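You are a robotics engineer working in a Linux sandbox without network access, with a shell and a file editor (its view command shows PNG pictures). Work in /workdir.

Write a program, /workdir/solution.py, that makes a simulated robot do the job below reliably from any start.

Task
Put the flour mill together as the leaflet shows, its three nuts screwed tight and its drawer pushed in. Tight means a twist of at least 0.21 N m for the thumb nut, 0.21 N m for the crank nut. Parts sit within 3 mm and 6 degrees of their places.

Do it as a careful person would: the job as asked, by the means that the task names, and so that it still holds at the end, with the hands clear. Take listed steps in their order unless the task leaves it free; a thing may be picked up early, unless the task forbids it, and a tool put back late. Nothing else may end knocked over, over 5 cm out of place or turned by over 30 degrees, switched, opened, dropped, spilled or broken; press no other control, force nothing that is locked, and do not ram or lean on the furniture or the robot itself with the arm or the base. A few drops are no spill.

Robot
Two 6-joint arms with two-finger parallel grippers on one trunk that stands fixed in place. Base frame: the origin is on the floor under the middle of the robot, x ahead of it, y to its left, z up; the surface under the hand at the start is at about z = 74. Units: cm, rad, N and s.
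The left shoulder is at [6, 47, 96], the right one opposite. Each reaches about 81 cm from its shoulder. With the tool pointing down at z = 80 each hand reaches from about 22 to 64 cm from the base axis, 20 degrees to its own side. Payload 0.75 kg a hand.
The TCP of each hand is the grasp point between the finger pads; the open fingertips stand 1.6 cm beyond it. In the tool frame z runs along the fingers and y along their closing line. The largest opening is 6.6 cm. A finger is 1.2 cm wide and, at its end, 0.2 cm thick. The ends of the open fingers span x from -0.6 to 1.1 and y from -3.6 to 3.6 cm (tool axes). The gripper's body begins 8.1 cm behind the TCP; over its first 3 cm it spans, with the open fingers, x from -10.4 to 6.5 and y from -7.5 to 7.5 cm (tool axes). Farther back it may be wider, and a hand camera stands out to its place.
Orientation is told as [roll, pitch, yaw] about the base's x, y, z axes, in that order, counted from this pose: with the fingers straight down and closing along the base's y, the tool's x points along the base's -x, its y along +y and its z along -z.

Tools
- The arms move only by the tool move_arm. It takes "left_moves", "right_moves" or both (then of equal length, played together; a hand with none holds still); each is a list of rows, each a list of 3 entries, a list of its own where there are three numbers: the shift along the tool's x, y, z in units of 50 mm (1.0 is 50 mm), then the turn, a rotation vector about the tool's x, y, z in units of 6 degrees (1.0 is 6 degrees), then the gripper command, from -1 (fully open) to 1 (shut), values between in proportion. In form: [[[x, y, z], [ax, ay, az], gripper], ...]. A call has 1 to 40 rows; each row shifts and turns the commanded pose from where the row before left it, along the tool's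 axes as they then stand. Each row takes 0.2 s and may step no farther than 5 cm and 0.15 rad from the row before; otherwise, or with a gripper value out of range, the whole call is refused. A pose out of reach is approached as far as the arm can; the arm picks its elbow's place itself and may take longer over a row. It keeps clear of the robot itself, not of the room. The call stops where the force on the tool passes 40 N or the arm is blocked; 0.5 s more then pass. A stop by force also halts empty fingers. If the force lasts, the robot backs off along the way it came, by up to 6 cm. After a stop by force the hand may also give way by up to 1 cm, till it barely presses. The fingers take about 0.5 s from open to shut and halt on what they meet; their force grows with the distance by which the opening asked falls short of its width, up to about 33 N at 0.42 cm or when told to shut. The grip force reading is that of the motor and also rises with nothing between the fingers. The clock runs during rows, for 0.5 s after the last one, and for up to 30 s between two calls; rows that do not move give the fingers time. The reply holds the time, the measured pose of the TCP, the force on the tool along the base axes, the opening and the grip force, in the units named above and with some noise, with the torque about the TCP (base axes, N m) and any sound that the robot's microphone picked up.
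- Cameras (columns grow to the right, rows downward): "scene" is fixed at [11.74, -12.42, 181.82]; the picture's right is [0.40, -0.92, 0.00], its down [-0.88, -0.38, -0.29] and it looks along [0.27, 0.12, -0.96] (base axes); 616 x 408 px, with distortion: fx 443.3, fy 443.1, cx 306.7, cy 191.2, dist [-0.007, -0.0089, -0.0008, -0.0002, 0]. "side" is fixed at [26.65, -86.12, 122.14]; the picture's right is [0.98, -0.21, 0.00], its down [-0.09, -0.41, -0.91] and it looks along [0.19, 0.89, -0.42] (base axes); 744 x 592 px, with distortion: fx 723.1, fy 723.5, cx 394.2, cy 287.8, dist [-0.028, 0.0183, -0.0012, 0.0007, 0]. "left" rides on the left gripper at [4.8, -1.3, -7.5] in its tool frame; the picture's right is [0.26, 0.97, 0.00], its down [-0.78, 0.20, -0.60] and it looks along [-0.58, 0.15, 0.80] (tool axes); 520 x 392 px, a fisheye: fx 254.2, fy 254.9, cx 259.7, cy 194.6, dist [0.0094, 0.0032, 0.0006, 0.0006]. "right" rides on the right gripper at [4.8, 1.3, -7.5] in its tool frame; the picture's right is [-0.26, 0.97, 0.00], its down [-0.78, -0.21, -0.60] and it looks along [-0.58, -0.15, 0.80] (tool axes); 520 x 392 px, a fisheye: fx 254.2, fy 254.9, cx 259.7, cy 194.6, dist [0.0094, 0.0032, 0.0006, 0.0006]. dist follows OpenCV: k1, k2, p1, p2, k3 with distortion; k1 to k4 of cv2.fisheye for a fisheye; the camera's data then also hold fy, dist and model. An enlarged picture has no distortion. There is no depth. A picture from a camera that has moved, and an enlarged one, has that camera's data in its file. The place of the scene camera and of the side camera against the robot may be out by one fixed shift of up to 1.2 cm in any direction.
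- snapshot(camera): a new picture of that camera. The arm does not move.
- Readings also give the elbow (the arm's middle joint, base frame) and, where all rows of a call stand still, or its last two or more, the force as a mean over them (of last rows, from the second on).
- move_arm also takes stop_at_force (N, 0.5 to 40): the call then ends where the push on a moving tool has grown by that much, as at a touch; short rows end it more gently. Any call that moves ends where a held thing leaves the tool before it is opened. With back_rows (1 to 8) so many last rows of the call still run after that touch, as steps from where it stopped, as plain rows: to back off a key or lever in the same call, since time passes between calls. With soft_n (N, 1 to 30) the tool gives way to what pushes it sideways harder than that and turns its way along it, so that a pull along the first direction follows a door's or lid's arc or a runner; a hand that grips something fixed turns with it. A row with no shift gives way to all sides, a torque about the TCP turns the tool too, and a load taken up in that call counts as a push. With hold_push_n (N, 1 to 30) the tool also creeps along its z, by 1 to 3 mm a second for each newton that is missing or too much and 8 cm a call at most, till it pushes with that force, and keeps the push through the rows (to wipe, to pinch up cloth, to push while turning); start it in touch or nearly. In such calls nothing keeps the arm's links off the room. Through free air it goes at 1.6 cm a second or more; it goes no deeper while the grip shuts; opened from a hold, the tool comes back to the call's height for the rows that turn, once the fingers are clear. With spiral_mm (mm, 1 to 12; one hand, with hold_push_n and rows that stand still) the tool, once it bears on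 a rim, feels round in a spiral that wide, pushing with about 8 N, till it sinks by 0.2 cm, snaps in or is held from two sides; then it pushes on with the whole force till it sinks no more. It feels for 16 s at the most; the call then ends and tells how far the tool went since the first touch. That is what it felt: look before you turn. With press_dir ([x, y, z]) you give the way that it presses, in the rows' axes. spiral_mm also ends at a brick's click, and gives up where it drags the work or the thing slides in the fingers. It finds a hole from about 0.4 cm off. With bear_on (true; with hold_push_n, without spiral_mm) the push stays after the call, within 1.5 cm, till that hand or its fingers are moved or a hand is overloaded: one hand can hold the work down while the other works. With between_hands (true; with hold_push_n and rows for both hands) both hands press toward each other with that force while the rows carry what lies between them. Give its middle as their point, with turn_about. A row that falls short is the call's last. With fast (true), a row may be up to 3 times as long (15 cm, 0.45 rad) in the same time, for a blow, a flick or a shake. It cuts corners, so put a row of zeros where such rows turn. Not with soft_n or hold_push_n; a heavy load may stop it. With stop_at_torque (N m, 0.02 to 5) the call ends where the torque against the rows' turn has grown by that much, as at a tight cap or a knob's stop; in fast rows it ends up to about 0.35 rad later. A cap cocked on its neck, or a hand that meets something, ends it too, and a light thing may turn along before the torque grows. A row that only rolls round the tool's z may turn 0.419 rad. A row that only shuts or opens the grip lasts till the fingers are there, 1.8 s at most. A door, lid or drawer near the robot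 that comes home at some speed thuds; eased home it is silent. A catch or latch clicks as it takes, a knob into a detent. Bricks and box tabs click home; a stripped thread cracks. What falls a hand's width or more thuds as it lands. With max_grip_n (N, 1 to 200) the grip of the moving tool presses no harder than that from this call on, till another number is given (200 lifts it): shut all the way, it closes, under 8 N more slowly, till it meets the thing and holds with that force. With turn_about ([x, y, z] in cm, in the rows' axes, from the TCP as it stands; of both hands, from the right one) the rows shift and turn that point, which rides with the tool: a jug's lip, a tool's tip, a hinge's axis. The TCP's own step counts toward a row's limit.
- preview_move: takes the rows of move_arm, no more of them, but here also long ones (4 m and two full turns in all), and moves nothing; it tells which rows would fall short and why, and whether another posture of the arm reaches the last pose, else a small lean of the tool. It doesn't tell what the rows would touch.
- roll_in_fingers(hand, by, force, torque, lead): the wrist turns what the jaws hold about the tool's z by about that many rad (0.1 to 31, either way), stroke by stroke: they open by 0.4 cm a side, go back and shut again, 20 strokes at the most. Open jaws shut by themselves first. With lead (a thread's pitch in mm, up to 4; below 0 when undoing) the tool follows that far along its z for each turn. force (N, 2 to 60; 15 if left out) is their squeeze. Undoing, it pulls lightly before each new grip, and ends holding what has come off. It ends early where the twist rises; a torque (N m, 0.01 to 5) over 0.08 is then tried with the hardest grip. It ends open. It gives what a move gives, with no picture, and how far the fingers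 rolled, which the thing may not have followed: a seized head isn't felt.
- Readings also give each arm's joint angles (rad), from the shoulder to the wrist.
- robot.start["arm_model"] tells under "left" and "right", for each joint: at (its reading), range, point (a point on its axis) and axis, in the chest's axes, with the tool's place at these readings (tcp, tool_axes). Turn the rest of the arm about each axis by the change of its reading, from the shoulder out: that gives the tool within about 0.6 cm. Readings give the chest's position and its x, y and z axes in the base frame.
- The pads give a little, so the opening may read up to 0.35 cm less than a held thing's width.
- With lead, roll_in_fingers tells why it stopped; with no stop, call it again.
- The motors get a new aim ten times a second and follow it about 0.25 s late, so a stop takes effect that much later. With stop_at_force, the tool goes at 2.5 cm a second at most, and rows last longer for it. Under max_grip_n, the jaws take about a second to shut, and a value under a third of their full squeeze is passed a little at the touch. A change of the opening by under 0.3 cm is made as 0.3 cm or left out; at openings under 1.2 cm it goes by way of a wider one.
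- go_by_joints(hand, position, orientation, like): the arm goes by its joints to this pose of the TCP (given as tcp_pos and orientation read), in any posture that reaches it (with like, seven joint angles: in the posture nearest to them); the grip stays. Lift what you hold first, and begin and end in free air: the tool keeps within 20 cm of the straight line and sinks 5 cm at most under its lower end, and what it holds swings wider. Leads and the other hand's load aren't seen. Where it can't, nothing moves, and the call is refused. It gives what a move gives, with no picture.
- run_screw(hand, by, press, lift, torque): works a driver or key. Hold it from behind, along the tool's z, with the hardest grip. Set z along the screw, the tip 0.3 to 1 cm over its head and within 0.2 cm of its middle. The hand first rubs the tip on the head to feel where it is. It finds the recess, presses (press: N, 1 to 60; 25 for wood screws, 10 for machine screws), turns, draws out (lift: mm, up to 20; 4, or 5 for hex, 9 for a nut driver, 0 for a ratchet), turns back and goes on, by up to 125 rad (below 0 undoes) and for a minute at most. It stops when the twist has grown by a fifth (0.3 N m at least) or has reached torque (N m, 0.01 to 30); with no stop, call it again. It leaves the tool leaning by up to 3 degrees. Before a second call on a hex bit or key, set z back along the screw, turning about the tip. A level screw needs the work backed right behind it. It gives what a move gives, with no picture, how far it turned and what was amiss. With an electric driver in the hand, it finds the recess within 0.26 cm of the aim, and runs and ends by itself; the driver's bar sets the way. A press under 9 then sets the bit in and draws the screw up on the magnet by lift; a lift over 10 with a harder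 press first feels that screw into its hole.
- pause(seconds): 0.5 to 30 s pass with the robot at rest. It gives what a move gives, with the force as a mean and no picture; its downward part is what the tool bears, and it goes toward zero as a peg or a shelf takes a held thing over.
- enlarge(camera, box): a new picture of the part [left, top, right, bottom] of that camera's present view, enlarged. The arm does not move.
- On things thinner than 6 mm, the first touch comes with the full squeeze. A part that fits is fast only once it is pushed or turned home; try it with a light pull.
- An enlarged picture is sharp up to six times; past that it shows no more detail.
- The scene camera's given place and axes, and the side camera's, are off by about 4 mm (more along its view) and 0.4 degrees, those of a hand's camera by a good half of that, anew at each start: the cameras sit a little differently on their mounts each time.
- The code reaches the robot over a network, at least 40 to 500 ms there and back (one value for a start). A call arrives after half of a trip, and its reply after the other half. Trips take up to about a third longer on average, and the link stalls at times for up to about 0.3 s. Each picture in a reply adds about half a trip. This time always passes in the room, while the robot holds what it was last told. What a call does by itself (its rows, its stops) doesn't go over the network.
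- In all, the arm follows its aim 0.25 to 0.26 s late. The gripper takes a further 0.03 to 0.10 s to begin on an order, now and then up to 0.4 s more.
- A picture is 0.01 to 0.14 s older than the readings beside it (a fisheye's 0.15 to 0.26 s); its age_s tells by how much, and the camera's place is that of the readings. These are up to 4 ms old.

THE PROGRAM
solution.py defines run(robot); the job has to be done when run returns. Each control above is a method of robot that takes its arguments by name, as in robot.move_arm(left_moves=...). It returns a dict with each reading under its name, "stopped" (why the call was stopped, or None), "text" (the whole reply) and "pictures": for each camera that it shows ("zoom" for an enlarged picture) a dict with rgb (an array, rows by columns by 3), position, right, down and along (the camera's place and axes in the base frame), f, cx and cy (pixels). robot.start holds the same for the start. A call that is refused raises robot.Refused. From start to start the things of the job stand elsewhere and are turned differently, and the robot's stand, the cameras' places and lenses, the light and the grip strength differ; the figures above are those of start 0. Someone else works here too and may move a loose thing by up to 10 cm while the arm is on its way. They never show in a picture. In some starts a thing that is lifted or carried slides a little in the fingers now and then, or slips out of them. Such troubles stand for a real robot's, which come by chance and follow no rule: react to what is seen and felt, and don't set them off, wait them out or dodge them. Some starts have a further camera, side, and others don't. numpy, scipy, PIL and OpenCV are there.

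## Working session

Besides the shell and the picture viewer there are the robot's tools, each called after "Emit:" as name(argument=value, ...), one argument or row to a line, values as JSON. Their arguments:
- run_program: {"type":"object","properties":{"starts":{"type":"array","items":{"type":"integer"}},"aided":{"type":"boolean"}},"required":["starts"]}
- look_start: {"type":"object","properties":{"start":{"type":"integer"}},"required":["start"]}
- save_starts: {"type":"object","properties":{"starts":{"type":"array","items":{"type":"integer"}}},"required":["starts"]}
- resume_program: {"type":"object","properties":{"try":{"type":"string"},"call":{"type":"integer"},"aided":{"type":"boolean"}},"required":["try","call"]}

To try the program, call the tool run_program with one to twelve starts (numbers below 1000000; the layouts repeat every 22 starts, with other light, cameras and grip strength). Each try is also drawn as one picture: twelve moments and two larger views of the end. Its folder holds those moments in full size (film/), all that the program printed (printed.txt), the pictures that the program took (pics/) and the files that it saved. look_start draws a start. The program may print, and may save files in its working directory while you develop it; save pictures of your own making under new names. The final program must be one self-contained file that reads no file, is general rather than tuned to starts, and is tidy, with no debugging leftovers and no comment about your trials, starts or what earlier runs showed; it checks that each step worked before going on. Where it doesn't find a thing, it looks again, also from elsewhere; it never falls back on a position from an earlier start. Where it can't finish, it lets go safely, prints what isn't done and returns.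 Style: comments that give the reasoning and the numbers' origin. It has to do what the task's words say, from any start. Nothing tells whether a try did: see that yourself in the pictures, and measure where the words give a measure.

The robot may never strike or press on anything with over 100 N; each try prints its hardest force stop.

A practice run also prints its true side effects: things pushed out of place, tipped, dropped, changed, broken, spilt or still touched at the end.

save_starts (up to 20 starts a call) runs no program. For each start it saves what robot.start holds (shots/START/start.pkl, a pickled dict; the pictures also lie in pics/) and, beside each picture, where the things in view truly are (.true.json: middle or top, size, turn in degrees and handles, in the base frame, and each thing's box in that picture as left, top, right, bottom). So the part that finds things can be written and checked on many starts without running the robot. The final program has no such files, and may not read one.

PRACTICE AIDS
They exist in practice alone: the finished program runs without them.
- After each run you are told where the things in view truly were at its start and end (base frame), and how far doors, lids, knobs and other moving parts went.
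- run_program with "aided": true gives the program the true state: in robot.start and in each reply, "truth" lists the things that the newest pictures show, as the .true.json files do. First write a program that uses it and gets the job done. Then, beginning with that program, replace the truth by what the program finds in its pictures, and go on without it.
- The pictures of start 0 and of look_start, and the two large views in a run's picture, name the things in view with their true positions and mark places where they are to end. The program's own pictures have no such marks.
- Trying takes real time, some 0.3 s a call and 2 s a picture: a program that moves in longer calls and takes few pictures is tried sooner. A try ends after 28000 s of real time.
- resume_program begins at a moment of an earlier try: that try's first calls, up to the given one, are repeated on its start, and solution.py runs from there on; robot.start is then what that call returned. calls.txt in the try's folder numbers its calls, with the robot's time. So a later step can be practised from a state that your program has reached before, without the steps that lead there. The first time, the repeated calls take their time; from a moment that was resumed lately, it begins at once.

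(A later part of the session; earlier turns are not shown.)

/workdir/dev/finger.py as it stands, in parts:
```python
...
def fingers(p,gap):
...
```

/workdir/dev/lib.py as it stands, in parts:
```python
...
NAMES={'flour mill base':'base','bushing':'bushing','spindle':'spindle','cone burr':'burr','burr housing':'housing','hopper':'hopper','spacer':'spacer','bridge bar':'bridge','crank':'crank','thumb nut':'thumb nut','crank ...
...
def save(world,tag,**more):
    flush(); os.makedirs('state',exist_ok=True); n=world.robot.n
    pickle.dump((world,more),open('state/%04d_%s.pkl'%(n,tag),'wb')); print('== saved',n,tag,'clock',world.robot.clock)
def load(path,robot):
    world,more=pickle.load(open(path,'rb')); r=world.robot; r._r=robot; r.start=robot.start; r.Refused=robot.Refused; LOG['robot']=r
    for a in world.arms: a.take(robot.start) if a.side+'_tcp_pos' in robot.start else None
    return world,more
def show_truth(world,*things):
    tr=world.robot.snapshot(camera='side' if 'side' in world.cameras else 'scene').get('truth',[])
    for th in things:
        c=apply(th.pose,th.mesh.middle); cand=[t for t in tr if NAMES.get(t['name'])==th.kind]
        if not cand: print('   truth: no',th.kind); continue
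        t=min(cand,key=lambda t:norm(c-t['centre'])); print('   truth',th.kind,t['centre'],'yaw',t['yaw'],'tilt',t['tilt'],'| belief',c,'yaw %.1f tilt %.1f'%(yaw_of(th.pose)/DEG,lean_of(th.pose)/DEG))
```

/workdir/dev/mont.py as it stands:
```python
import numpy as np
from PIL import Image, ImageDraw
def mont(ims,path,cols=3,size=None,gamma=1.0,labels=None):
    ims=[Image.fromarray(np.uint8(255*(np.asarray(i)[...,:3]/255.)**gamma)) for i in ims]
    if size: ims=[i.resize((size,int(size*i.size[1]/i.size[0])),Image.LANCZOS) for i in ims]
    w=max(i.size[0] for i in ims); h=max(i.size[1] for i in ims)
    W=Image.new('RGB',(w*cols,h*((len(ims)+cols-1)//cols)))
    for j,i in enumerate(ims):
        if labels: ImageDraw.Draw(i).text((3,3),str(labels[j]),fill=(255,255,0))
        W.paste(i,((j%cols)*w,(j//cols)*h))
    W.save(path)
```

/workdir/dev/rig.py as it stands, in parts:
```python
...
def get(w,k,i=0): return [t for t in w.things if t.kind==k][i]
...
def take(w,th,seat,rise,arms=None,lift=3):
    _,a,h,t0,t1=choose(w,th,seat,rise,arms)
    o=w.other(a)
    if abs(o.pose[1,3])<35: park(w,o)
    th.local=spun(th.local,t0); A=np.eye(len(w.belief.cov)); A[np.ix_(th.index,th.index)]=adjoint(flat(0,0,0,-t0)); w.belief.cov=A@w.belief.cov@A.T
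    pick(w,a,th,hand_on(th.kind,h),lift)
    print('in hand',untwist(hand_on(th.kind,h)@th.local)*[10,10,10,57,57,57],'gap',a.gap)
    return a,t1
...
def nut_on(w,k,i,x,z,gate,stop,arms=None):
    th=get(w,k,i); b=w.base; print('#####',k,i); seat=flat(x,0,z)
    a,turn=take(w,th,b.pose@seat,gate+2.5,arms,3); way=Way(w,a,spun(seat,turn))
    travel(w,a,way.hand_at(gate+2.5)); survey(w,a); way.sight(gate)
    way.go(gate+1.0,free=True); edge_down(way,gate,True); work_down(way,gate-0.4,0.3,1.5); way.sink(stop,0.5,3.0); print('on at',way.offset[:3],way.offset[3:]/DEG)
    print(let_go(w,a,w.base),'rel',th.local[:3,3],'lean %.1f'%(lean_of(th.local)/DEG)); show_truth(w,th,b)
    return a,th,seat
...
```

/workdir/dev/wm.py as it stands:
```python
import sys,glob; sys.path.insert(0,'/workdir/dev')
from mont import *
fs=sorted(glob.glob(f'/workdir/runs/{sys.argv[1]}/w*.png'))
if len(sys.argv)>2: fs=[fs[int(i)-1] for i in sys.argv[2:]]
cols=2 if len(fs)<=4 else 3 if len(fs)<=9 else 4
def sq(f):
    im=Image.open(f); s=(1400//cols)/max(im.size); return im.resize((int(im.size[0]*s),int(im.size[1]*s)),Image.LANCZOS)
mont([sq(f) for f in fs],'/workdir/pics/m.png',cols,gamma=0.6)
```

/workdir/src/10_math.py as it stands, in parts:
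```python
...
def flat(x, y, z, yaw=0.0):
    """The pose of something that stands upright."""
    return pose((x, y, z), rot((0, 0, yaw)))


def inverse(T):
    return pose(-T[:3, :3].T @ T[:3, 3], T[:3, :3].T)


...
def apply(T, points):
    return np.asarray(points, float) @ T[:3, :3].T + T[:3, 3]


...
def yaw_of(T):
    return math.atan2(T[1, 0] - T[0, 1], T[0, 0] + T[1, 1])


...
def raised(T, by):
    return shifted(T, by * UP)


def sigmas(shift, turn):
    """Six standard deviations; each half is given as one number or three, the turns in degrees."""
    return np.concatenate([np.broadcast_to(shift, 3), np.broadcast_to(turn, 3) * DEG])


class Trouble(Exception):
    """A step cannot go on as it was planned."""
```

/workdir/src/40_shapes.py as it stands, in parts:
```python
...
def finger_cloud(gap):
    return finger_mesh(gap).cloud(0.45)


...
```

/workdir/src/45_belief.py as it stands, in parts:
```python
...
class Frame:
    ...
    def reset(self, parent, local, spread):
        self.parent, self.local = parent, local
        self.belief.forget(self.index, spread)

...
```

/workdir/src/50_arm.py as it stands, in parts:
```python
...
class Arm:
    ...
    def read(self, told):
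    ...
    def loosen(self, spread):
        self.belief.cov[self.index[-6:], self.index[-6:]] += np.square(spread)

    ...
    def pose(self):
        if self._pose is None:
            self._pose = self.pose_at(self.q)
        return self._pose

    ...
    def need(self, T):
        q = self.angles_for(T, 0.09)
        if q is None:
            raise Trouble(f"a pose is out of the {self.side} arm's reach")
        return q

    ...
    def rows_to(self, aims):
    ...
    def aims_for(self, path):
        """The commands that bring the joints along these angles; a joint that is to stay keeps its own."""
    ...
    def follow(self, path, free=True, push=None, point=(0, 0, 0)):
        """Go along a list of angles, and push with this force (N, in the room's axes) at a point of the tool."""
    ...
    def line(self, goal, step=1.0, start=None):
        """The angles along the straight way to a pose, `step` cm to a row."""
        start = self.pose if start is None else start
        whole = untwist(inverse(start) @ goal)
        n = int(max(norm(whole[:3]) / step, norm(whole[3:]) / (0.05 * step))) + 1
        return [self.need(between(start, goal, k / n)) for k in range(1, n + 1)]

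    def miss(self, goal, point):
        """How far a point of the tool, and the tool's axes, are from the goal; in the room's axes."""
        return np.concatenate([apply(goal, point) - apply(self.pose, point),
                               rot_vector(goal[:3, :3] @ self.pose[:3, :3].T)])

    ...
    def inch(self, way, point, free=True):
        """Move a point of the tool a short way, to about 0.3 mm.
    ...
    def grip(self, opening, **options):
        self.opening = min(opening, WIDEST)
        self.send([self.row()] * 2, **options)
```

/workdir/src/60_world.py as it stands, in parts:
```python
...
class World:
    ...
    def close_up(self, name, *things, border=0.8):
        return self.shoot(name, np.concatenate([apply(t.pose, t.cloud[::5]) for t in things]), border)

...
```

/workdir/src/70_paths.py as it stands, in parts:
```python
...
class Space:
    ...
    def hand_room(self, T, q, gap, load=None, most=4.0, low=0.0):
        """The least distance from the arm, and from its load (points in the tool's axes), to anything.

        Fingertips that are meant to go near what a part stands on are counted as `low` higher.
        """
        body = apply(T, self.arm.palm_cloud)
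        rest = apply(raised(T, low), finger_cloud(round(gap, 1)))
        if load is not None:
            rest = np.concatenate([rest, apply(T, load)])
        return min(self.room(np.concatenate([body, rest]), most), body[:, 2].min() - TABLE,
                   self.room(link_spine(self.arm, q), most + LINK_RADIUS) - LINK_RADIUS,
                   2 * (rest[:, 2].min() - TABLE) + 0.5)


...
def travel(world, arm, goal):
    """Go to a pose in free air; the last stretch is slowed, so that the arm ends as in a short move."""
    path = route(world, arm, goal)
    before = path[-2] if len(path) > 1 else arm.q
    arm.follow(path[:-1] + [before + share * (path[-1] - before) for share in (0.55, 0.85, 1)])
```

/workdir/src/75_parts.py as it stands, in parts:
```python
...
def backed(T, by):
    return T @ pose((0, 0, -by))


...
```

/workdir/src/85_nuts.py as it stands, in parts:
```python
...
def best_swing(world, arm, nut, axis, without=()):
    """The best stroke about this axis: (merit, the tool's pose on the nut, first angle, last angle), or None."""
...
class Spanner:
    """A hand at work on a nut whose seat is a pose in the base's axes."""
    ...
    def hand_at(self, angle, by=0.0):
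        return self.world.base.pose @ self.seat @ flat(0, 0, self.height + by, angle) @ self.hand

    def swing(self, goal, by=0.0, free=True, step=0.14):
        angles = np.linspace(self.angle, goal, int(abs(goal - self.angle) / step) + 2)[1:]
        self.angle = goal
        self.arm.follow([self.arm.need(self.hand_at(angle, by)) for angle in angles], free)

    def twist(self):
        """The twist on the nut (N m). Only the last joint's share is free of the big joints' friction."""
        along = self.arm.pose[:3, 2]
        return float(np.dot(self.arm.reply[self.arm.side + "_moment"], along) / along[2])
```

Emit:
resume_program(
  try="028_start0",
  call=394,
  aided=true,
)

```text
start 0: the program ran to its end; ended at 545 s after 62 calls; force stops 0; side effects: fm nut0 is still touched; fm spindle is still touched; picture: runs/030_start0/film.png
truly, at the start (base frame, cm): flour mill base middle [46.5, -2.0, 83.5], turned -92.0 degrees; flour drawer middle [38.0, -36.5, 76.2], turned 87.0 degrees; bushing middle [46.3, 39.1, 76.9], turned -93.0 degrees; bushing middle [46.0, 33.1, 76.9], turned -93.0 degrees; spindle middle [52.5, 22.8, 82.1], turned -93.0 degrees; cone burr middle [45.1, 25.7, 77.6], turned -93.0 degrees; burr housing middle [29.4, -10.7, 76.3], turned -30.0 degrees; hopper middle [39.7, -24.7, 76.6], turned -153.0 degrees; spacer middle [53.8, 38.8, 80.4], turned -93.0 degrees; spacer middle [53.5, 32.8, 80.4], turned -93.0 degrees; bridge bar middle [38.5, 33.5, 77.2], turned -93.0 degrees; crank middle [48.8, -26.3, 76.9], turned 87.0 degrees; thumb nut middle [34.8, 11.6, 74.7], turned 65.0 degrees; thumb nut middle [30.4, 1.7, 74.7], turned -32.0 degrees; crank nut middle [38.4, 21.5, 77.3], turned 87.0 degrees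; mill parts board middle [45.9, 30.1, 76.0], turned -93.0 degrees
truly, at the end (base frame, cm): flour mill base middle [40.7, 1.6, 83.5], turned -161.0 degrees; flour drawer middle [38.0, -36.5, 76.2], turned 87.0 degrees; bushing middle [40.7, 1.7, 91.4], turned 62.0 degrees; spindle middle [40.7, 1.7, 87.7], turned 111.0 degrees; cone burr middle [40.7, 1.6, 83.8], turned 111.0 degrees; burr housing middle [40.7, 1.5, 83.1], turned 18.0 degrees; hopper middle [40.7, 1.5, 87.4], turned -163.0 degrees; spacer middle [46.0, 3.4, 86.0], turned 106.0 degrees; spacer middle [35.4, -0.2, 86.0], turned 110.0 degrees; bridge bar middle [40.8, 1.7, 90.9], turned 19.0 degrees; crank middle [48.8, -26.3, 76.9], turned 87.0 degrees; thumb nut middle [46.1, 3.4, 92.7], turned -26.0 degrees; thumb nut middle [29.7, 2.5, 74.7], turned 9.0 degrees; crank nut middle [38.4, 21.5, 77.3], turned 87.0 degrees; mill parts board middle [45.9, 30.2, 76.0], turned -93.0 degrees; flour mill leaflet middle [64.9, -21.7, 87.3], turned -89.0 degrees
 0.65] [-0.1  -0.33  0.56]
   fit 428 thumb nut ri f1324 sup 0.69 odd 2.0 n  419 d [-0.8 -2.  -1.4  0.2  0.2 -0.1] 0.06s
True rel [-5.67  0.02 17.88] lean 0.2
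   truth thumb nut [46.7, 3.6, 92.7] yaw 83.0 tilt 0 | belief [47.05  3.62 92.64] yaw 57.9 tilt 0.2
   truth base [46.5, -2.0, 83.5] yaw -92.0 tilt 0 | belief [46.79 -2.05 83.5 ] yaw -92.6 tilt 0.1
== saved 429 on clock 522.0
swing 4.199759764098347 194.99999999999997 90.0
   fit 433 thumb nut ri f1067 sup 0.66 odd 2.1 n  401 d [-1.8  0.6  1.5 -0.1  0.3 -0. ] 0.05s
   peek 1 [('l base', [46.5, -2.0, 83.5], -92.0, 0), ('mb nut', [46.7, 3.6, 92.7], 83.0, 0), ('mb nut', [30.4, 1.7, 74.7], -32.0, 0)]
180 gap 2.51 twist -0.00 lag [  1.78 -48.17  -6.03  -3.34 -12.11  13.47] [10.3, 7.9, -2.8] [0.05, 0.16, 0.14] [0.3  0.01 0.85]
   peek 2 [('l base', [46.5, -1.9, 83.5], -92.0, 0), ('mb nut', [46.7, 3.7, 92.7], 66.0, 0), ('mb nut', [30.4, 1.7, 74.7], -32.0, 0)]
165 gap 2.51 twist -0.05 lag [  2.37 -46.93  -6.34 -14.62 -10.3   18.97] [8.0, 8.7, -2.2] [0.04, 0.18, 0.11] [ 0.31 -0.04  0.84]
   peek 3 [('l base', [46.5, -1.9, 83.5], -92.0, 0), ('mb nut', [46.7, 3.7, 92.7], 51.0, 0), ('mb nut', [30.4, 1.7, 74.7], -32.0, 0)]
150 gap 2.57 twist 0.48 lag [  4.67 -43.63  -8.39 -11.06  -9.65  69.95] [8.6, 4.7, 0.4] [0.76, 0.65, 1.32] [0.13 0.19 0.85]
   peek 4 [('l base', [45.9, -2.2, 83.5], -100.0, 0), ('mb nut', [46.8, 3.3, 92.7], 34.0, 0), ('mb nut', [30.4, 1.7, 74.7], -32.0, 0)]
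135 gap 2.54 twist 0.53 lag [ 10.54  -7.84 -25.97 -13.4   -0.76  57.9 ] [-7.2, -14.5, -0.1] [0.75, 0.32, 1.21] [-0.14  0.53  0.82]
   peek 5 [('l base', [44.6, -2.1, 83.5], -116.0, 0), ('mb nut', [47.0, 3.0, 92.7], 18.0, 0), ('mb nut', [30.4, 1.7, 74.7], -32.0, 0)]
120 gap 2.54 twist 0.63 lag [ 11.29  -4.31 -33.3  -14.96   9.53  63.6 ] [-8.1, -16.9, 0.4] [0.41, 0.5, 1.15] [-0.14  0.53  0.8 ]
   peek 6 [('l base', [43.4, -1.3, 83.5], -130.0, 0), ('mb nut', [47.0, 2.9, 92.7], 4.0, 0), ('mb nut', [30.4, 1.7, 74.7], -32.0, 0)]
105 gap 2.54 twist 0.49 lag [  7.23  -5.95 -30.47 -14.65   2.24  52.66] [-12.6, -20.1, -0.1] [0.86, -0.06, 1.22] [0.03 0.44 0.83]
   peek 7 [('l base', [42.2, -0.1, 83.5], -146.0, 0), ('mb nut', [46.9, 3.0, 92.7], -12.0, 0), ('mb nut', [30.4, 1.7, 74.7], -32.0, 0)]
90 gap 2.51 twist 0.29 lag [ -5.68  -0.04 -41.56 -16.47  -4.32  21.01] [-16.9, -24.3, 0.3] [0.37, -0.05, 0.61] [0.77 0.06 0.83]
   peek 8 [('l base', [40.7, 1.6, 83.5], -161.0, 0), ('mb nut', [46.1, 3.4, 92.7], -26.0, 0), ('mb nut', [29.7, 2.5, 74.7], 9.0, 0)]
```

```bash
cd /workdir; python3 dev/wm.py 030_start0 1 3 4 5
```

```text
(no output)
```

View /workdir/pics/m.png

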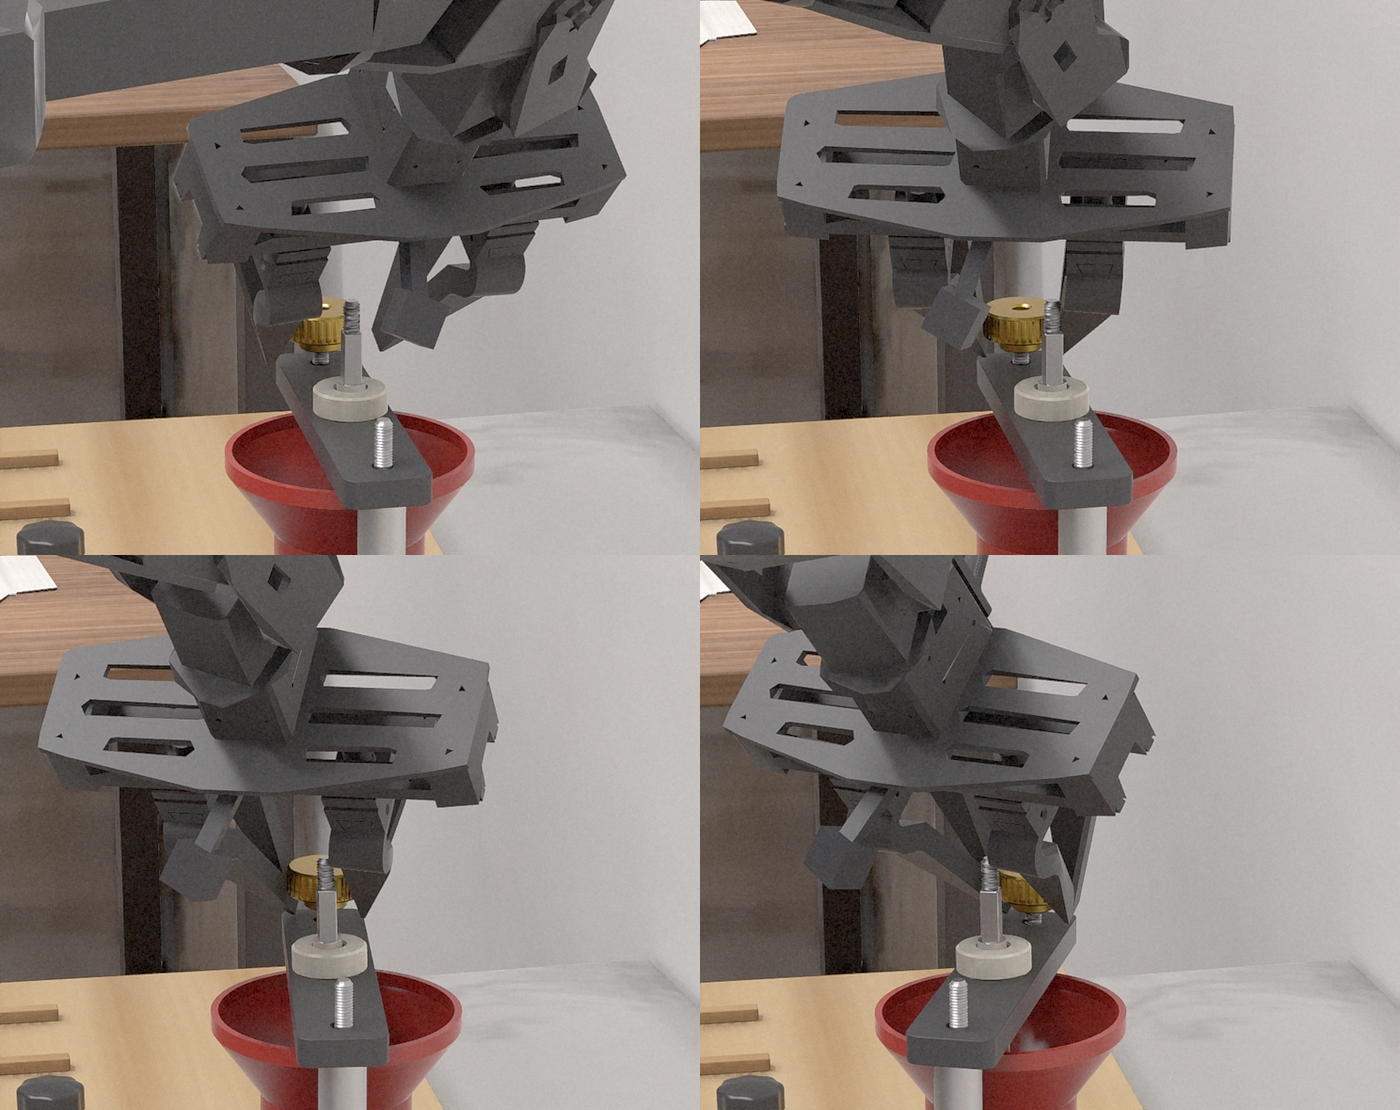

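```bash
cd /workdir; python3 - <<'E'
s=open('src/70_paths.py').read()
s=s.replace("""        rest = apply(raised(T, low), finger_cloud(round(gap, 1)))
""","""        fingers = finger_cloud(round(gap, 1))
        rest = apply(T, fingers) + np.outer(np.clip(1 + fingers[:, 2] / 1.5, 0, 1), low * UP)
""")
open('src/70_paths.py','w').write(s)
E
cat > solution.py <<'E'
import sys; sys.path.insert(0,'/workdir/dev')
from rig import *
def run(robot):
    w,more=load('/workdir/runs/028_start0/state/0394_bushing.pkl',robot)
    try:
        a,th,seat=nut_on(w,'thumb nut',0,-5.6,17.36,1.64,0.6,w.arms[:1]); b=w.base
        th.reset(b,flat(-5.6,0,th.local[2,3]),sigmas((.03,.03,.05),(.3,.3,.1)))
        sw=best_swing(w,a,th,b.pose@raised(seat,0.3)); print('swing',sw[0],sw[2]/DEG,sw[3]/DEG)
        s=Spanner(w,a,th,seat,sw)
        travel(w,a,backed(s.hand_at(s.first),2.5)); a.follow(a.line(s.hand_at(s.first),0.6))
        for k in range(30):
            if k%2==0:
                th.loosen(sigmas((0,0,.05),0)); b.loosen(sigmas((.03,.03,0),(0,0,.3))); p=w.close_up(a.side,th,border=1.5)
                if not w.see(p,th): raise Trouble('lost')
                w.see(p,get(w,'bridge')); print('h',s.height)
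                if s.height<0.12: break
            a.grip(0); s.swing(s.last,-0.2,False); print(k,'gap',a.gap,'twist %.2f'%s.twist(),'lag',(a.aim-a.q)*1000,a.reply[a.side+'_moment']); th.local=raised(th.local,-0.1*(s.first-s.last)/2/math.pi)
            if s.twist()>0.25: raise Trouble('twist')
            a.grip(4.2); s.swing(s.first)
        show_truth(w,th,b); save(w,'nearly',s=s)
    except Trouble as t:
        print('TROUBLE',t); save(w,'trouble')
E
```

```text
(no output)
```

Emit:
resume_program(
  try="028_start0",
  call=394,
  aided=true,
)

```text
start 0: the program ran to its end; ended at 708 s after 119 calls; force stops 0; side effects: none; picture: runs/031_start0/film.png
truly, at the start (base frame, cm): flour mill base middle [46.5, -2.0, 83.5], turned -92.0 degrees; flour drawer middle [38.0, -36.5, 76.2], turned 87.0 degrees; bushing middle [46.3, 39.1, 76.9], turned -93.0 degrees; bushing middle [46.0, 33.1, 76.9], turned -93.0 degrees; spindle middle [52.5, 22.8, 82.1], turned -93.0 degrees; cone burr middle [45.1, 25.7, 77.6], turned -93.0 degrees; burr housing middle [29.4, -10.7, 76.3], turned -30.0 degrees; hopper middle [39.7, -24.7, 76.6], turned -153.0 degrees; spacer middle [53.8, 38.8, 80.4], turned -93.0 degrees; spacer middle [53.5, 32.8, 80.4], turned -93.0 degrees; bridge bar middle [38.5, 33.5, 77.2], turned -93.0 degrees; crank middle [48.8, -26.3, 76.9], turned 87.0 degrees; thumb nut middle [34.8, 11.6, 74.7], turned 65.0 degrees; thumb nut middle [30.4, 1.7, 74.7], turned -32.0 degrees; crank nut middle [38.4, 21.5, 77.3], turned 87.0 degrees; mill parts board middle [45.9, 30.1, 76.0], turned -93.0 degrees
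truly, at the end (base frame, cm): flour mill base middle [46.5, -2.0, 83.5], turned -92.0 degrees; flour drawer middle [38.0, -36.5, 76.2], turned 87.0 degrees; bushing middle [46.5, -2.1, 91.3], turned 133.0 degrees; spindle middle [46.5, -2.0, 87.6], turned 178.0 degrees; cone burr middle [46.6, -2.1, 83.8], turned 178.0 degrees; burr housing middle [46.6, -2.0, 83.1], turned 88.0 degrees; hopper middle [46.5, -2.1, 87.4], turned -94.0 degrees; spacer middle [46.7, 3.6, 86.0], turned 176.0 degrees; spacer middle [46.3, -7.6, 86.0], turned -179.0 degrees; bridge bar middle [46.5, -2.0, 90.9], turned 88.0 degrees; crank middle [48.8, -26.3, 76.9], turned 87.0 degrees; thumb nut middle [46.8, 3.6, 92.2], turned -1.0 degrees; thumb nut middle [30.4, 1.7, 74.7], turned -32.0 degrees; crank nut middle [38.4, 21.5, 77.3], turned 87.0 degrees; pusher middle [36.1, -63.8, 79.6], turned -90.0 degrees; mill parts board middle [45.9, 30.2, 76.0], turned -93.0 degrees
, -0.26, 0.07]
5 gap 2.51 twist -0.12 lag [  6.56   1.78 -27.83  -1.38  16.66   2.36] [-0.01, -0.27, 0.06]
   fit 462 thumb nut le f 666 sup 0.71 odd 0.6 n  269 d [-0.4 -0.3 -0.1 -0.   0.1  0. ] 0.07s
   fit 462 bridge    le f 666 sup 0.77 odd 1.1 n  145 d [ 0.1 -0.1  0.1 -0.1 -0.1 -0.1] 0.02s
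h 0.4556276354519646
6 gap 2.51 twist -0.07 lag [ 8.1  -9.19 -7.31 -5.31  2.52  2.22] [-0.01, -0.27, 0.1]
7 gap 2.51 twist -0.08 lag [  7.46  -1.08 -23.45  -4.46  14.29   1.03] [0.02, -0.26, 0.08]
   fit 472 thumb nut le f 670 sup 0.70 odd 0.4 n  272 d [-0.  -0.2 -0.2 -0.  -0.   0. ] 0.07s
   fit 472 bridge    le f 670 sup 0.76 odd 1.6 n  143 d [ 0.1 -0.1  0.  -0.  -0.1 -0.2] 0.02s
h 0.37532500745858854
8 gap 2.51 twist -0.14 lag [  8.82  -5.72 -13.4   -7.79   6.93   2.73] [-0.05, -0.26, 0.04]
9 gap 2.51 twist -0.01 lag [  8.74  -6.01 -14.04  -6.43   7.35   6.48] [-0.13, -0.16, 0.13]
   fit 482 thumb nut le f 668 sup 0.72 odd 0.3 n  273 d [ 0.1 -0.2  0.  -0.   0.   0. ] 0.06s
   fit 482 bridge    le f 668 sup 0.79 odd 1.4 n  139 d [ 0.1 -0.   0.1 -0.1 -0.1 -0.1] 0.02s
h 0.2970251028094495
10 gap 2.51 twist -0.04 lag [  6.46  -2.82 -18.37  -0.89   9.74  -2.07] [0.01, -0.22, 0.1]
11 gap 2.51 twist -0.02 lag [  6.73   3.23 -30.3    0.38  19.17  -3.41] [0.07, -0.22, 0.1]
   fit 492 thumb nut le f 670 sup 0.70 odd 0.2 n  270 d [-0.  0. -0. -0. -0. -0.] 0.08s
   fit 492 bridge    le f 670 sup 0.77 odd 1.1 n  145 d [ 0.  -0.   0.1 -0.  -0.1 -0.1] 0.03s
h 0.21535482661680305
12 gap 2.51 twist -0.08 lag [  6.13  -1.51 -22.59  -5.8   12.66   0.63] [0.04, -0.27, 0.08]
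13 gap 2.51 twist -0.07 lag [  6.7    5.99 -36.08  -1.65  23.28  -2.36] [0.0, -0.17, 0.04]
   fit 502 thumb nut le f 670 sup 0.70 odd 0.4 n  268 d [-0.  -0.  -0.2 -0.   0.  -0. ] 0.06s
   fit 502 bridge    le f 670 sup 0.76 odd 1.4 n  146 d [ 0.1  0.   0.  -0.  -0.1 -0.1] 0.02s
h 0.13774643857348323
14 gap 2.51 twist -0.00 lag [  5.63   0.61 -29.2    3.06  16.99  -5.77] [0.03, -0.19, 0.11]
15 gap 2.51 twist -0.09 lag [  6.31  -4.28 -17.39  -2.42   8.38  -0.23] [0.01, -0.25, 0.07]
   fit 512 thumb nut le f 672 sup 0.70 odd 0.4 n  265 d [-0.1 -0.3 -0.1 -0.  -0.   0. ] 0.06s
   fit 512 bridge    le f 672 sup 0.77 odd 1.2 n  147 d [ 0.   0.   0.1 -0.  -0.  -0.1] 0.02s
h 0.054115871823249506
   truth thumb nut [46.8, 3.6, 92.2] yaw -1.0 tilt 0 | belief [46.95  3.59 92.16] yaw -93.4 tilt 0.6
   truth base [46.5, -2.0, 83.5] yaw -92.0 tilt 0 | belief [46.69 -2.06 83.5 ] yaw -93.4 tilt 0.1
== saved 513 nearly clock 707.9
```

```bash
cd /workdir; grep -v '   fit' runs/031_start0/printed.txt | cut -c1-170 | head -50
```

```text
##### thumb nut 0
choose thumb nut (np.float64(-0.43), 'left', (0, 35), 345, 30)
in hand [-1.49  0.17  0.48  0.51 -0.78 -0.35] gap 2.51
      over [0.01 0.01 2.32] [ 0.26 -0.19 -0.36]
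      over [0.01 0.02 1.85] [ 0.17 -0.06 -0.59]
      sink 1.85 -> 1.55 push 0 [0.03 0.02 1.72] [ 0.17  0.05 -0.42] [0.0, -0.2, 2.4]
      sink 1.72 -> 1.42 push 0 [0.06 0.07 1.51] [ 0.17 -0.24 -0.25] [1.7, -2.4, 7.1]
      sink 1.51 -> 1.21 push 0 [0.1  0.07 1.47] [ 0.17 -0.58 -0.08] [2.2, -2.0, 8.9]
      sink 1.47 -> 1.17 push 2 [0.05 0.1  1.29] [ 0.4  -0.19  0.07] [-0.4, 0.5, -0.3]
      sink 1.29 -> 0.79 push 0 [-0.04  0.04  0.79] [0.49 0.21 0.06] [1.5, -0.8, 1.8]
      sink 0.79 -> 0.45 push 0 [0.01 0.07 0.68] [ 0.59 -0.02  0.12] [1.6, 0.8, 8.0]
on at [0.01 0.07 0.68] [ 0.59 -0.02  0.12]
True rel [-5.64 -0.   18.04] lean 0.5
   truth thumb nut [46.7, 3.6, 92.7] yaw -38.0 tilt 0 | belief [47.03  3.55 92.79] yaw -62.8 tilt 0.6
   truth base [46.5, -2.0, 83.5] yaw -92.0 tilt 0 | belief [46.79 -2.09 83.5 ] yaw -92.7 tilt 0.2
swing 5.259142300816549 105.0 -22.5
h 0.6711111751411778
0 gap 2.64 twist -0.05 lag [  7.13   0.41 -26.62  -5.44  12.07   5.27] [-0.15, -0.11, 0.06]
1 gap 2.71 twist -0.18 lag [ 4.64 -9.17 -7.65 -5.35 -2.71  4.81] [-0.09, -0.3, 0.04]
h 0.6023066998530133
2 gap 2.71 twist -0.01 lag [  7.96  -4.37 -15.44  -6.29   6.73  10.96] [-0.05, -0.09, 0.06]
3 gap 2.51 twist -0.10 lag [  8.03  -8.07 -10.1   -3.96   3.21   6.16] [-0.01, -0.27, 0.08]
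h 0.5308027305543419
4 gap 2.51 twist -0.07 lag [  5.93  -7.31 -11.1   -2.58   2.14   1.21] [0.07, -0.26, 0.07]
5 gap 2.51 twist -0.12 lag [  6.56   1.78 -27.83  -1.38  16.66   2.36] [-0.01, -0.27, 0.06]
h 0.4556276354519646
6 gap 2.51 twist -0.07 lag [ 8.1  -9.19 -7.31 -5.31  2.52  2.22] [-0.01, -0.27, 0.1]
7 gap 2.51 twist -0.08 lag [  7.46  -1.08 -23.45  -4.46  14.29   1.03] [0.02, -0.26, 0.08]
h 0.37532500745858854
8 gap 2.51 twist -0.14 lag [  8.82  -5.72 -13.4   -7.79   6.93   2.73] [-0.05, -0.26, 0.04]
9 gap 2.51 twist -0.01 lag [  8.74  -6.01 -14.04  -6.43   7.35   6.48] [-0.13, -0.16, 0.13]
h 0.2970251028094495
10 gap 2.51 twist -0.04 lag [  6.46  -2.82 -18.37  -0.89   9.74  -2.07] [0.01, -0.22, 0.1]
11 gap 2.51 twist -0.02 lag [  6.73   3.23 -30.3    0.38  19.17  -3.41] [0.07, -0.22, 0.1]
h 0.21535482661680305
12 gap 2.51 twist -0.08 lag [  6.13  -1.51 -22.59  -5.8   12.66   0.63] [0.04, -0.27, 0.08]
13 gap 2.51 twist -0.07 lag [  6.7    5.99 -36.08  -1.65  23.28  -2.36] [0.0, -0.17, 0.04]
h 0.13774643857348323
14 gap 2.51 twist -0.00 lag [  5.63   0.61 -29.2    3.06  16.99  -5.77] [0.03, -0.19, 0.11]
15 gap 2.51 twist -0.09 lag [  6.31  -4.28 -17.39  -2.42   8.38  -0.23] [0.01, -0.25, 0.07]
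h 0.054115871823249506
   truth thumb nut [46.8, 3.6, 92.2] yaw -1.0 tilt 0 | belief [46.95  3.59 92.16] yaw -93.4 tilt 0.6
   truth base [46.5, -2.0, 83.5] yaw -92.0 tilt 0 | belief [46.69 -2.06 83.5 ] yaw -93.4 tilt 0.1
== saved 513 nearly clock 707.9
```

```bash
cd /workdir; cat > solution.py <<'E'
import sys; sys.path.insert(0,'/workdir/dev')
from rig import *
def run(robot):
    w,more=load('/workdir/runs/031_start0/state/0513_nearly.pkl',robot)
    s=more['s']; a=s.arm; th=s.nut; b=w.base; high=0
    for k in range(4):
        a.grip(0)
        for x in np.linspace(s.first,s.last,17)[1:]:
            s.swing(x,-0.1,False); t=[s.twist()]
            for _ in range(2): a.take(w.robot.pause(seconds=0.5)); t.append(s.twist())
            tr=''
            if np.mean(t)>0.05 or high:
                w.robot.snapshot(camera='scene'); tr=[(u['name'][-4:],u['centre'],u['yaw']) for u in w.robot.last_truth if NAMES.get(u['name'])=='base' or NAMES.get(u['name'])=='thumb nut' and u['centre'][2]>80]; high+=1
            print('%.0f'%(x/DEG),'gap',a.gap,np.array(t),'lag',((a.aim-a.q)*1000).round(0),'Mz',a.reply['left_moment'][2],tr,[l for l in a.reply['text'].split('\n') if 'sound' in l or 'heard' in l])
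            if high>14: break
        a.grip(4.2)
        if high>14: break
        s.swing(s.first)
    show_truth(w,th,b); save(w,'tight',s=s)
E
```

```text
(no output)
```

Emit:
resume_program(
  try="031_start0",
  call=513,
  aided=true,
)

```text
start 0: the program crashed; ended at 756 s after 55 calls; force stops 0; side effects: none; picture: runs/032_start0/film.png
truly, at the start (base frame, cm): flour mill base middle [46.5, -2.0, 83.5], turned -92.0 degrees; flour drawer middle [38.0, -36.5, 76.2], turned 87.0 degrees; bushing middle [46.3, 39.1, 76.9], turned -93.0 degrees; bushing middle [46.0, 33.1, 76.9], turned -93.0 degrees; spindle middle [52.5, 22.8, 82.1], turned -93.0 degrees; cone burr middle [45.1, 25.7, 77.6], turned -93.0 degrees; burr housing middle [29.4, -10.7, 76.3], turned -30.0 degrees; hopper middle [39.7, -24.7, 76.6], turned -153.0 degrees; spacer middle [53.8, 38.8, 80.4], turned -93.0 degrees; spacer middle [53.5, 32.8, 80.4], turned -93.0 degrees; bridge bar middle [38.5, 33.5, 77.2], turned -93.0 degrees; crank middle [48.8, -26.3, 76.9], turned 87.0 degrees; thumb nut middle [34.8, 11.6, 74.7], turned 65.0 degrees; thumb nut middle [30.4, 1.7, 74.7], turned -32.0 degrees; crank nut middle [38.4, 21.5, 77.3], turned 87.0 degrees; mill parts board middle [45.9, 30.1, 76.0], turned -93.0 degrees
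truly, at the end (base frame, cm): flour mill base middle [46.5, -1.9, 83.5], turned -92.0 degrees; flour drawer middle [38.0, -36.5, 76.2], turned 87.0 degrees; bushing middle [46.5, -2.0, 91.3], turned 134.0 degrees; spindle middle [46.5, -2.0, 87.6], turned 178.0 degrees; cone burr middle [46.6, -2.0, 83.8], turned 178.0 degrees; burr housing middle [46.6, -2.0, 83.1], turned 88.0 degrees; hopper middle [46.5, -2.0, 87.3], turned -93.0 degrees; spacer middle [46.7, 3.6, 86.0], turned 176.0 degrees; spacer middle [46.3, -7.6, 86.0], turned -179.0 degrees; bridge bar middle [46.5, -2.0, 90.9], turned 88.0 degrees; crank middle [48.8, -26.3, 76.9], turned 87.0 degrees; thumb nut middle [46.7, 3.7, 92.1], turned -86.0 degrees; thumb nut middle [30.4, 1.7, 74.7], turned -32.0 degrees; crank nut middle [38.4, 21.5, 77.3], turned 87.0 degrees; pusher middle [36.1, -63.8, 79.6], turned -90.0 degrees; flour mill leaflet middle [64.9, -21.7, 87.3], turned -89.0 degrees
 Mz 0.11  []
89 gap 2.51 [-0.14 -0.15 -0.12] lag [  1. -35.  -4.  -3.  -1.   0.] Mz 0.14  []
81 gap 2.51 [-0.1  -0.07 -0.16] lag [  0. -35.   0.   3.  -4.  -8.] Mz 0.09  []
73 gap 2.51 [-0.12 -0.18 -0.22] lag [  0. -33.  -4.   2.   1.  -7.] Mz 0.09  []
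65 gap 2.51 [-0.09 -0.1  -0.14] lag [  2. -32.  -6.  -5.   3.   4.] Mz 0.08  []
57 gap 2.51 [-0.06 -0.06 -0.13] lag [  2. -34.  -2.   2.  -1.  -4.] Mz 0.03  []
49 gap 2.51 [ 0.02 -0.1  -0.12] lag [  2. -33.  -2.   3.  -1.  -4.] Mz 0.08  []
41 gap 2.51 [ 0.05 -0.02 -0.  ] lag [  2.  -6. -11.   5.   2.  -1.] Mz 0.12  []
33 gap 2.51 [0.2  0.14 0.09] lag [  3.  -4. -15.   2.   6.  15.] Mz 0.11 [('base', [46.5, -2.0, 83.5], -92.0), (' nut', [46.8, 3.6, 92.1], -79.0)] []
25 gap 2.54 [0.28 0.2  0.16] lag [ 3. -8. -9.  4.  1. 24.] Mz 0.25 [('base', [46.5, -2.0, 83.5], -92.0), (' nut', [46.8, 3.6, 92.1], -84.0)] []
17 gap 2.57 [0.35 0.25 0.22] lag [  4. -11.  -7.   9.   6.  26.] Mz 0.27 [('base', [46.5, -2.0, 83.5], -92.0), (' nut', [46.8, 3.6, 92.1], -85.0)] []
9 gap 2.61 [0.22 0.04 0.06] lag [  7. -11.  -5.   6.   9.  11.] Mz 0.21 [('base', [46.5, -2.0, 83.5], -92.0), (' nut', [46.8, 3.6, 92.1], -85.0)] []
1 gap 2.48 [-0.1  -0.09 -0.08] lag [ 13. -13.  -2.   2.   9.   1.] Mz 0.08 [('base', [46.5, -1.9, 83.5], -92.0), (' nut', [46.7, 3.6, 92.1], -85.0)] []
-7 gap 2.41 [0.1  0.1  0.08] lag [ 14. -13.  -4.   8.  14.  11.] Mz 0.2 [('base', [46.5, -1.9, 83.5], -92.0), (' nut', [46.7, 3.6, 92.1], -86.0)] []
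-15 gap 2.34 [ 0.14 -0.03  0.02] lag [ 19. -15.  -1.  10.  12.   0.] Mz 0.12 [('base', [46.5, -1.9, 83.5], -92.0), (' nut', [46.7, 3.7, 92.1], -86.0)] []
Traceback (most recent call last):
  File "solution.py", line 9, in run
    s.swing(x,-0.1,False); t=[s.twist()]
    ~~~~~~~^^^^^^^^^^^^^^
  File "/workdir/src/85_nuts.py", line 42, in swing
    self.arm.follow([self.arm.need(self.hand_at(angle, by)) for angle in angles], free)
    ~~~~~~~~~~~~~~~^^^^^^^^^^^^^^^^^^^^^^^^^^^^^^^^^^^^^^^^^^^^^^^^^^^^^^^^^^^^^^^^^^^^
  File "/workdir/src/50_arm.py", line 230, in follow
    self.send(self.rows_to(aims))
    ~~~~~~~~~^^^^^^^^^^^^^^^^^^^^
  File "/workdir/src/50_arm.py", line 211, in send
    raise Trouble(f"the {self.side} arm was stopped: {self.reply['stopped']}")
lib.Trouble: the left arm was stopped: None
```

```bash
cd /workdir; grep -v '   fit' runs/032_start0/printed.txt | cut -c1-190 | tail -28
```

```text
65 gap 2.51 [-0.09 -0.1  -0.14] lag [  2. -32.  -6.  -5.   3.   4.] Mz 0.08  []
57 gap 2.51 [-0.06 -0.06 -0.13] lag [  2. -34.  -2.   2.  -1.  -4.] Mz 0.03  []
49 gap 2.51 [ 0.02 -0.1  -0.12] lag [  2. -33.  -2.   3.  -1.  -4.] Mz 0.08  []
41 gap 2.51 [ 0.05 -0.02 -0.  ] lag [  2.  -6. -11.   5.   2.  -1.] Mz 0.12  []
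33 gap 2.51 [0.2  0.14 0.09] lag [  3.  -4. -15.   2.   6.  15.] Mz 0.11 [('base', [46.5, -2.0, 83.5], -92.0), (' nut', [46.8, 3.6, 92.1], -79.0)] []
25 gap 2.54 [0.28 0.2  0.16] lag [ 3. -8. -9.  4.  1. 24.] Mz 0.25 [('base', [46.5, -2.0, 83.5], -92.0), (' nut', [46.8, 3.6, 92.1], -84.0)] []
17 gap 2.57 [0.35 0.25 0.22] lag [  4. -11.  -7.   9.   6.  26.] Mz 0.27 [('base', [46.5, -2.0, 83.5], -92.0), (' nut', [46.8, 3.6, 92.1], -85.0)] []
9 gap 2.61 [0.22 0.04 0.06] lag [  7. -11.  -5.   6.   9.  11.] Mz 0.21 [('base', [46.5, -2.0, 83.5], -92.0), (' nut', [46.8, 3.6, 92.1], -85.0)] []
1 gap 2.48 [-0.1  -0.09 -0.08] lag [ 13. -13.  -2.   2.   9.   1.] Mz 0.08 [('base', [46.5, -1.9, 83.5], -92.0), (' nut', [46.7, 3.6, 92.1], -85.0)] []
-7 gap 2.41 [0.1  0.1  0.08] lag [ 14. -13.  -4.   8.  14.  11.] Mz 0.2 [('base', [46.5, -1.9, 83.5], -92.0), (' nut', [46.7, 3.6, 92.1], -86.0)] []
-15 gap 2.34 [ 0.14 -0.03  0.02] lag [ 19. -15.  -1.  10.  12.   0.] Mz 0.12 [('base', [46.5, -1.9, 83.5], -92.0), (' nut', [46.7, 3.7, 92.1], -86.0)] []
Traceback (most recent call last):
  File "solution.py", line 9, in run
    s.swing(x,-0.1,False); t=[s.twist()]
    ~~~~~~~^^^^^^^^^^^^^^
  File "/workdir/src/85_nuts.py", line 42, in swing
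    self.arm.follow([self.arm.need(self.hand_at(angle, by)) for angle in angles], free)
    ~~~~~~~~~~~~~~~^^^^^^^^^^^^^^^^^^^^^^^^^^^^^^^^^^^^^^^^^^^^^^^^^^^^^^^^^^^^^^^^^^^^
  File "/workdir/src/50_arm.py", line 230, in follow
    self.send(self.rows_to(aims))
    ~~~~~~~~~^^^^^^^^^^^^^^^^^^^^
  File "/workdir/src/50_arm.py", line 211, in send
    raise Trouble(f"the {self.side} arm was stopped: {self.reply['stopped']}")
lib.Trouble: the left arm was stopped: None
```

```bash
cd /workdir; cat > solution.py <<'E'
import sys; sys.path.insert(0,'/workdir/dev')
from rig import *
def nut_truth(w):
    w.robot.snapshot(camera='scene'); return [(u['name'][-4:],u['centre'],u['yaw']) for u in w.robot.last_truth if NAMES.get(u['name'])=='base' or NAMES.get(u['name'])=='thumb nut' and u['centre'][2]>80]
def run(robot):
    w,more=load('/workdir/runs/031_start0/state/0513_nearly.pkl',robot)
    s=more['s']; a=s.arm; th=s.nut; b=w.base
    a.grip(0); s.swing(s.first-58*DEG,-0.1,False); a.grip(4.2); print(nut_truth(w)); print([u for u in w.robot.last_truth if u['name']=='thumb nut'][0])
    for limit in (0.1,0.15,0.2,0.25,0.3,0.35,0.4,0.5,0.6):
        s.swing(s.first-45*DEG); a.inch(a.miss(s.hand_at(s.angle),(PAD_X,0,TIP))[:3],(PAD_X,0,TIP)); a.grip(0); g0=a.gap; m0=np.array(a.reply['left_moment']); T0=a.pose; t0=s.twist()
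        rows=a.rows_to(a.aims_for([a.need(s.hand_at(x)) for x in s.angle-np.arange(1,11)*0.04]))
        a.take(w.robot.move_arm(left_moves=rows,stop_at_torque=limit)); r=a.reply
        print(limit,'stopped',r['stopped'],'| gap',g0,a.gap,'grip',r['left_grip_force'],'dM',np.array(r['left_moment'])-m0,'dtwist %.2f'%(s.twist()-t0),'turned %.1f'%(yaw_of(a.pose@inverse(T0))/DEG),nut_truth(w))
        a.grip(4.2); a.rest(); s.angle+=yaw_of(a.pose@inverse(T0))
    print(r['text'][:500])
E
```

```text
(no output)
```

Emit:
resume_program(
  try="031_start0",
  call=513,
  aided=true,
)

```text
start 0: the program ran to its end; ended at 786 s after 67 calls; force stops 0; side effects: none; picture: runs/033_start0/film.png
truly, at the start (base frame, cm): flour mill base middle [46.5, -2.0, 83.5], turned -92.0 degrees; flour drawer middle [38.0, -36.5, 76.2], turned 87.0 degrees; bushing middle [46.3, 39.1, 76.9], turned -93.0 degrees; bushing middle [46.0, 33.1, 76.9], turned -93.0 degrees; spindle middle [52.5, 22.8, 82.1], turned -93.0 degrees; cone burr middle [45.1, 25.7, 77.6], turned -93.0 degrees; burr housing middle [29.4, -10.7, 76.3], turned -30.0 degrees; hopper middle [39.7, -24.7, 76.6], turned -153.0 degrees; spacer middle [53.8, 38.8, 80.4], turned -93.0 degrees; spacer middle [53.5, 32.8, 80.4], turned -93.0 degrees; bridge bar middle [38.5, 33.5, 77.2], turned -93.0 degrees; crank middle [48.8, -26.3, 76.9], turned 87.0 degrees; thumb nut middle [34.8, 11.6, 74.7], turned 65.0 degrees; thumb nut middle [30.4, 1.7, 74.7], turned -32.0 degrees; crank nut middle [38.4, 21.5, 77.3], turned 87.0 degrees; mill parts board middle [45.9, 30.1, 76.0], turned -93.0 degrees
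truly, at the end (base frame, cm): flour mill base middle [46.5, -1.9, 83.5], turned -92.0 degrees; flour drawer middle [38.0, -36.5, 76.2], turned 87.0 degrees; bushing middle [46.5, -2.0, 91.3], turned 133.0 degrees; spindle middle [46.5, -2.0, 87.6], turned 178.0 degrees; cone burr middle [46.6, -2.0, 83.8], turned 178.0 degrees; burr housing middle [46.5, -2.0, 83.1], turned 88.0 degrees; hopper middle [46.5, -2.0, 87.3], turned -94.0 degrees; spacer middle [46.7, 3.6, 86.0], turned 176.0 degrees; spacer middle [46.3, -7.6, 86.0], turned -179.0 degrees; bridge bar middle [46.5, -2.0, 90.9], turned 88.0 degrees; crank middle [48.8, -26.3, 76.9], turned 87.0 degrees; thumb nut middle [46.7, 3.7, 92.1], turned -78.0 degrees; thumb nut middle [30.4, 1.7, 74.7], turned -32.0 degrees; crank nut middle [38.4, 21.5, 77.3], turned 87.0 degrees; mill parts board middle [45.9, 30.2, 76.0], turned -93.0 degrees; pusher middle [36.1, -63.8, 79.6], turned -90.0 degrees
[('base', [46.5, -2.0, 83.5], -92.0), (' nut', [46.8, 3.6, 92.1], -66.0)]
{'name': 'thumb nut', 'centre': [46.8, 3.6, 92.1], 'size': [2.8, 2.8, 1.5], 'yaw': -66.0, 'tilt': 0, 'foot_top_z': [91.4, 92.9]}
0.1 stopped stopped in row 5 (left hand): the torque grew by the amount asked; the commanded pose is now the measured one | gap 2.57 2.51 grip 32.5 dM [-0.26 -0.12 -0.09] dtwist 0.00 turned -7.0 [('base', [46.5, -1.9, 83.5], -92.0), (' nut', [46.7, 3.6, 92.1], -65.0)]
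0.15 stopped stopped in row 5 (left hand): the torque grew by the amount asked; the commanded pose is now the measured one | gap 2.57 2.51 grip 32.6 dM [-0.22 -0.04 -0.07] dtwist 0.03 turned -6.8 [('base', [46.5, -1.9, 83.5], -92.0), (' nut', [46.7, 3.6, 92.1], -64.0)]
0.2 stopped None | gap 2.57 2.51 grip 33.1 dM [-0.02 -0.42  0.48] dtwist 0.28 turned -21.7 [('base', [46.5, -1.9, 83.5], -92.0), (' nut', [46.7, 3.7, 92.1], -76.0)]
0.25 stopped None | gap 2.71 2.51 grip 33.3 dM [ 0.27 -0.24  0.48] dtwist 0.19 turned -22.0 [('base', [46.5, -1.9, 83.5], -92.0), (' nut', [46.7, 3.7, 92.1], -77.0)]
0.3 stopped None | gap 2.71 2.51 grip 32.7 dM [ 0.02 -0.38  0.29] dtwist 0.09 turned -21.9 [('base', [46.5, -1.9, 83.5], -92.0), (' nut', [46.7, 3.7, 92.1], -77.0)]
0.35 stopped None | gap 2.71 2.51 grip 32.8 dM [ 0.33 -0.18  0.39] dtwist 0.09 turned -21.8 [('base', [46.5, -1.9, 83.5], -92.0), (' nut', [46.7, 3.7, 92.1], -77.0)]
0.4 stopped None | gap 2.71 2.51 grip 26.9 dM [ 0.   -0.39  0.26] dtwist 0.08 turned -21.9 [('base', [46.5, -1.9, 83.5], -92.0), (' nut', [46.7, 3.7, 92.1], -78.0)]
0.5 stopped None | gap 2.71 2.51 grip 27.3 dM [-0.13 -0.43  0.12] dtwist -0.01 turned -22.5 [('base', [46.5, -1.9, 83.5], -92.0), (' nut', [46.7, 3.7, 92.1], -78.0)]
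0.6 stopped None | gap 2.71 2.51 grip 32.8 dM [0.47 0.24 0.18] dtwist 0.09 turned -22.0 [('base', [46.5, -1.9, 83.5], -92.0), (' nut', [46.7, 3.7, 92.1], -78.0)]
clock: 783.9
left_tcp_pos: [46.96, 3.96, 93.39]
left_orientation: [-0.014, -0.583, -0.975]
left_ft_force: [-1.6, 1.1, 1.2]
left_moment: [0.25, 0.2, 0.1]
left_finger_gap: 2.51
left_grip_force: 32.8
left_joint angles: [0.768, 0.52, 0.0, 1.358, 0.197, 0.705, -0.328]
left_elbow: [20.41, 33.09, 119.08]
right_tcp_pos: [26.68, -45.53, 107.78]
right_orientation: [-0.045, -0.166, 0.065]
right_ft_force: [0.4, -0.4, 0.0]
right_moment: [0.0, -0.04, -0.01]
right_finger_gap: 1.91
right_grip_force: 0.2
right_j
```

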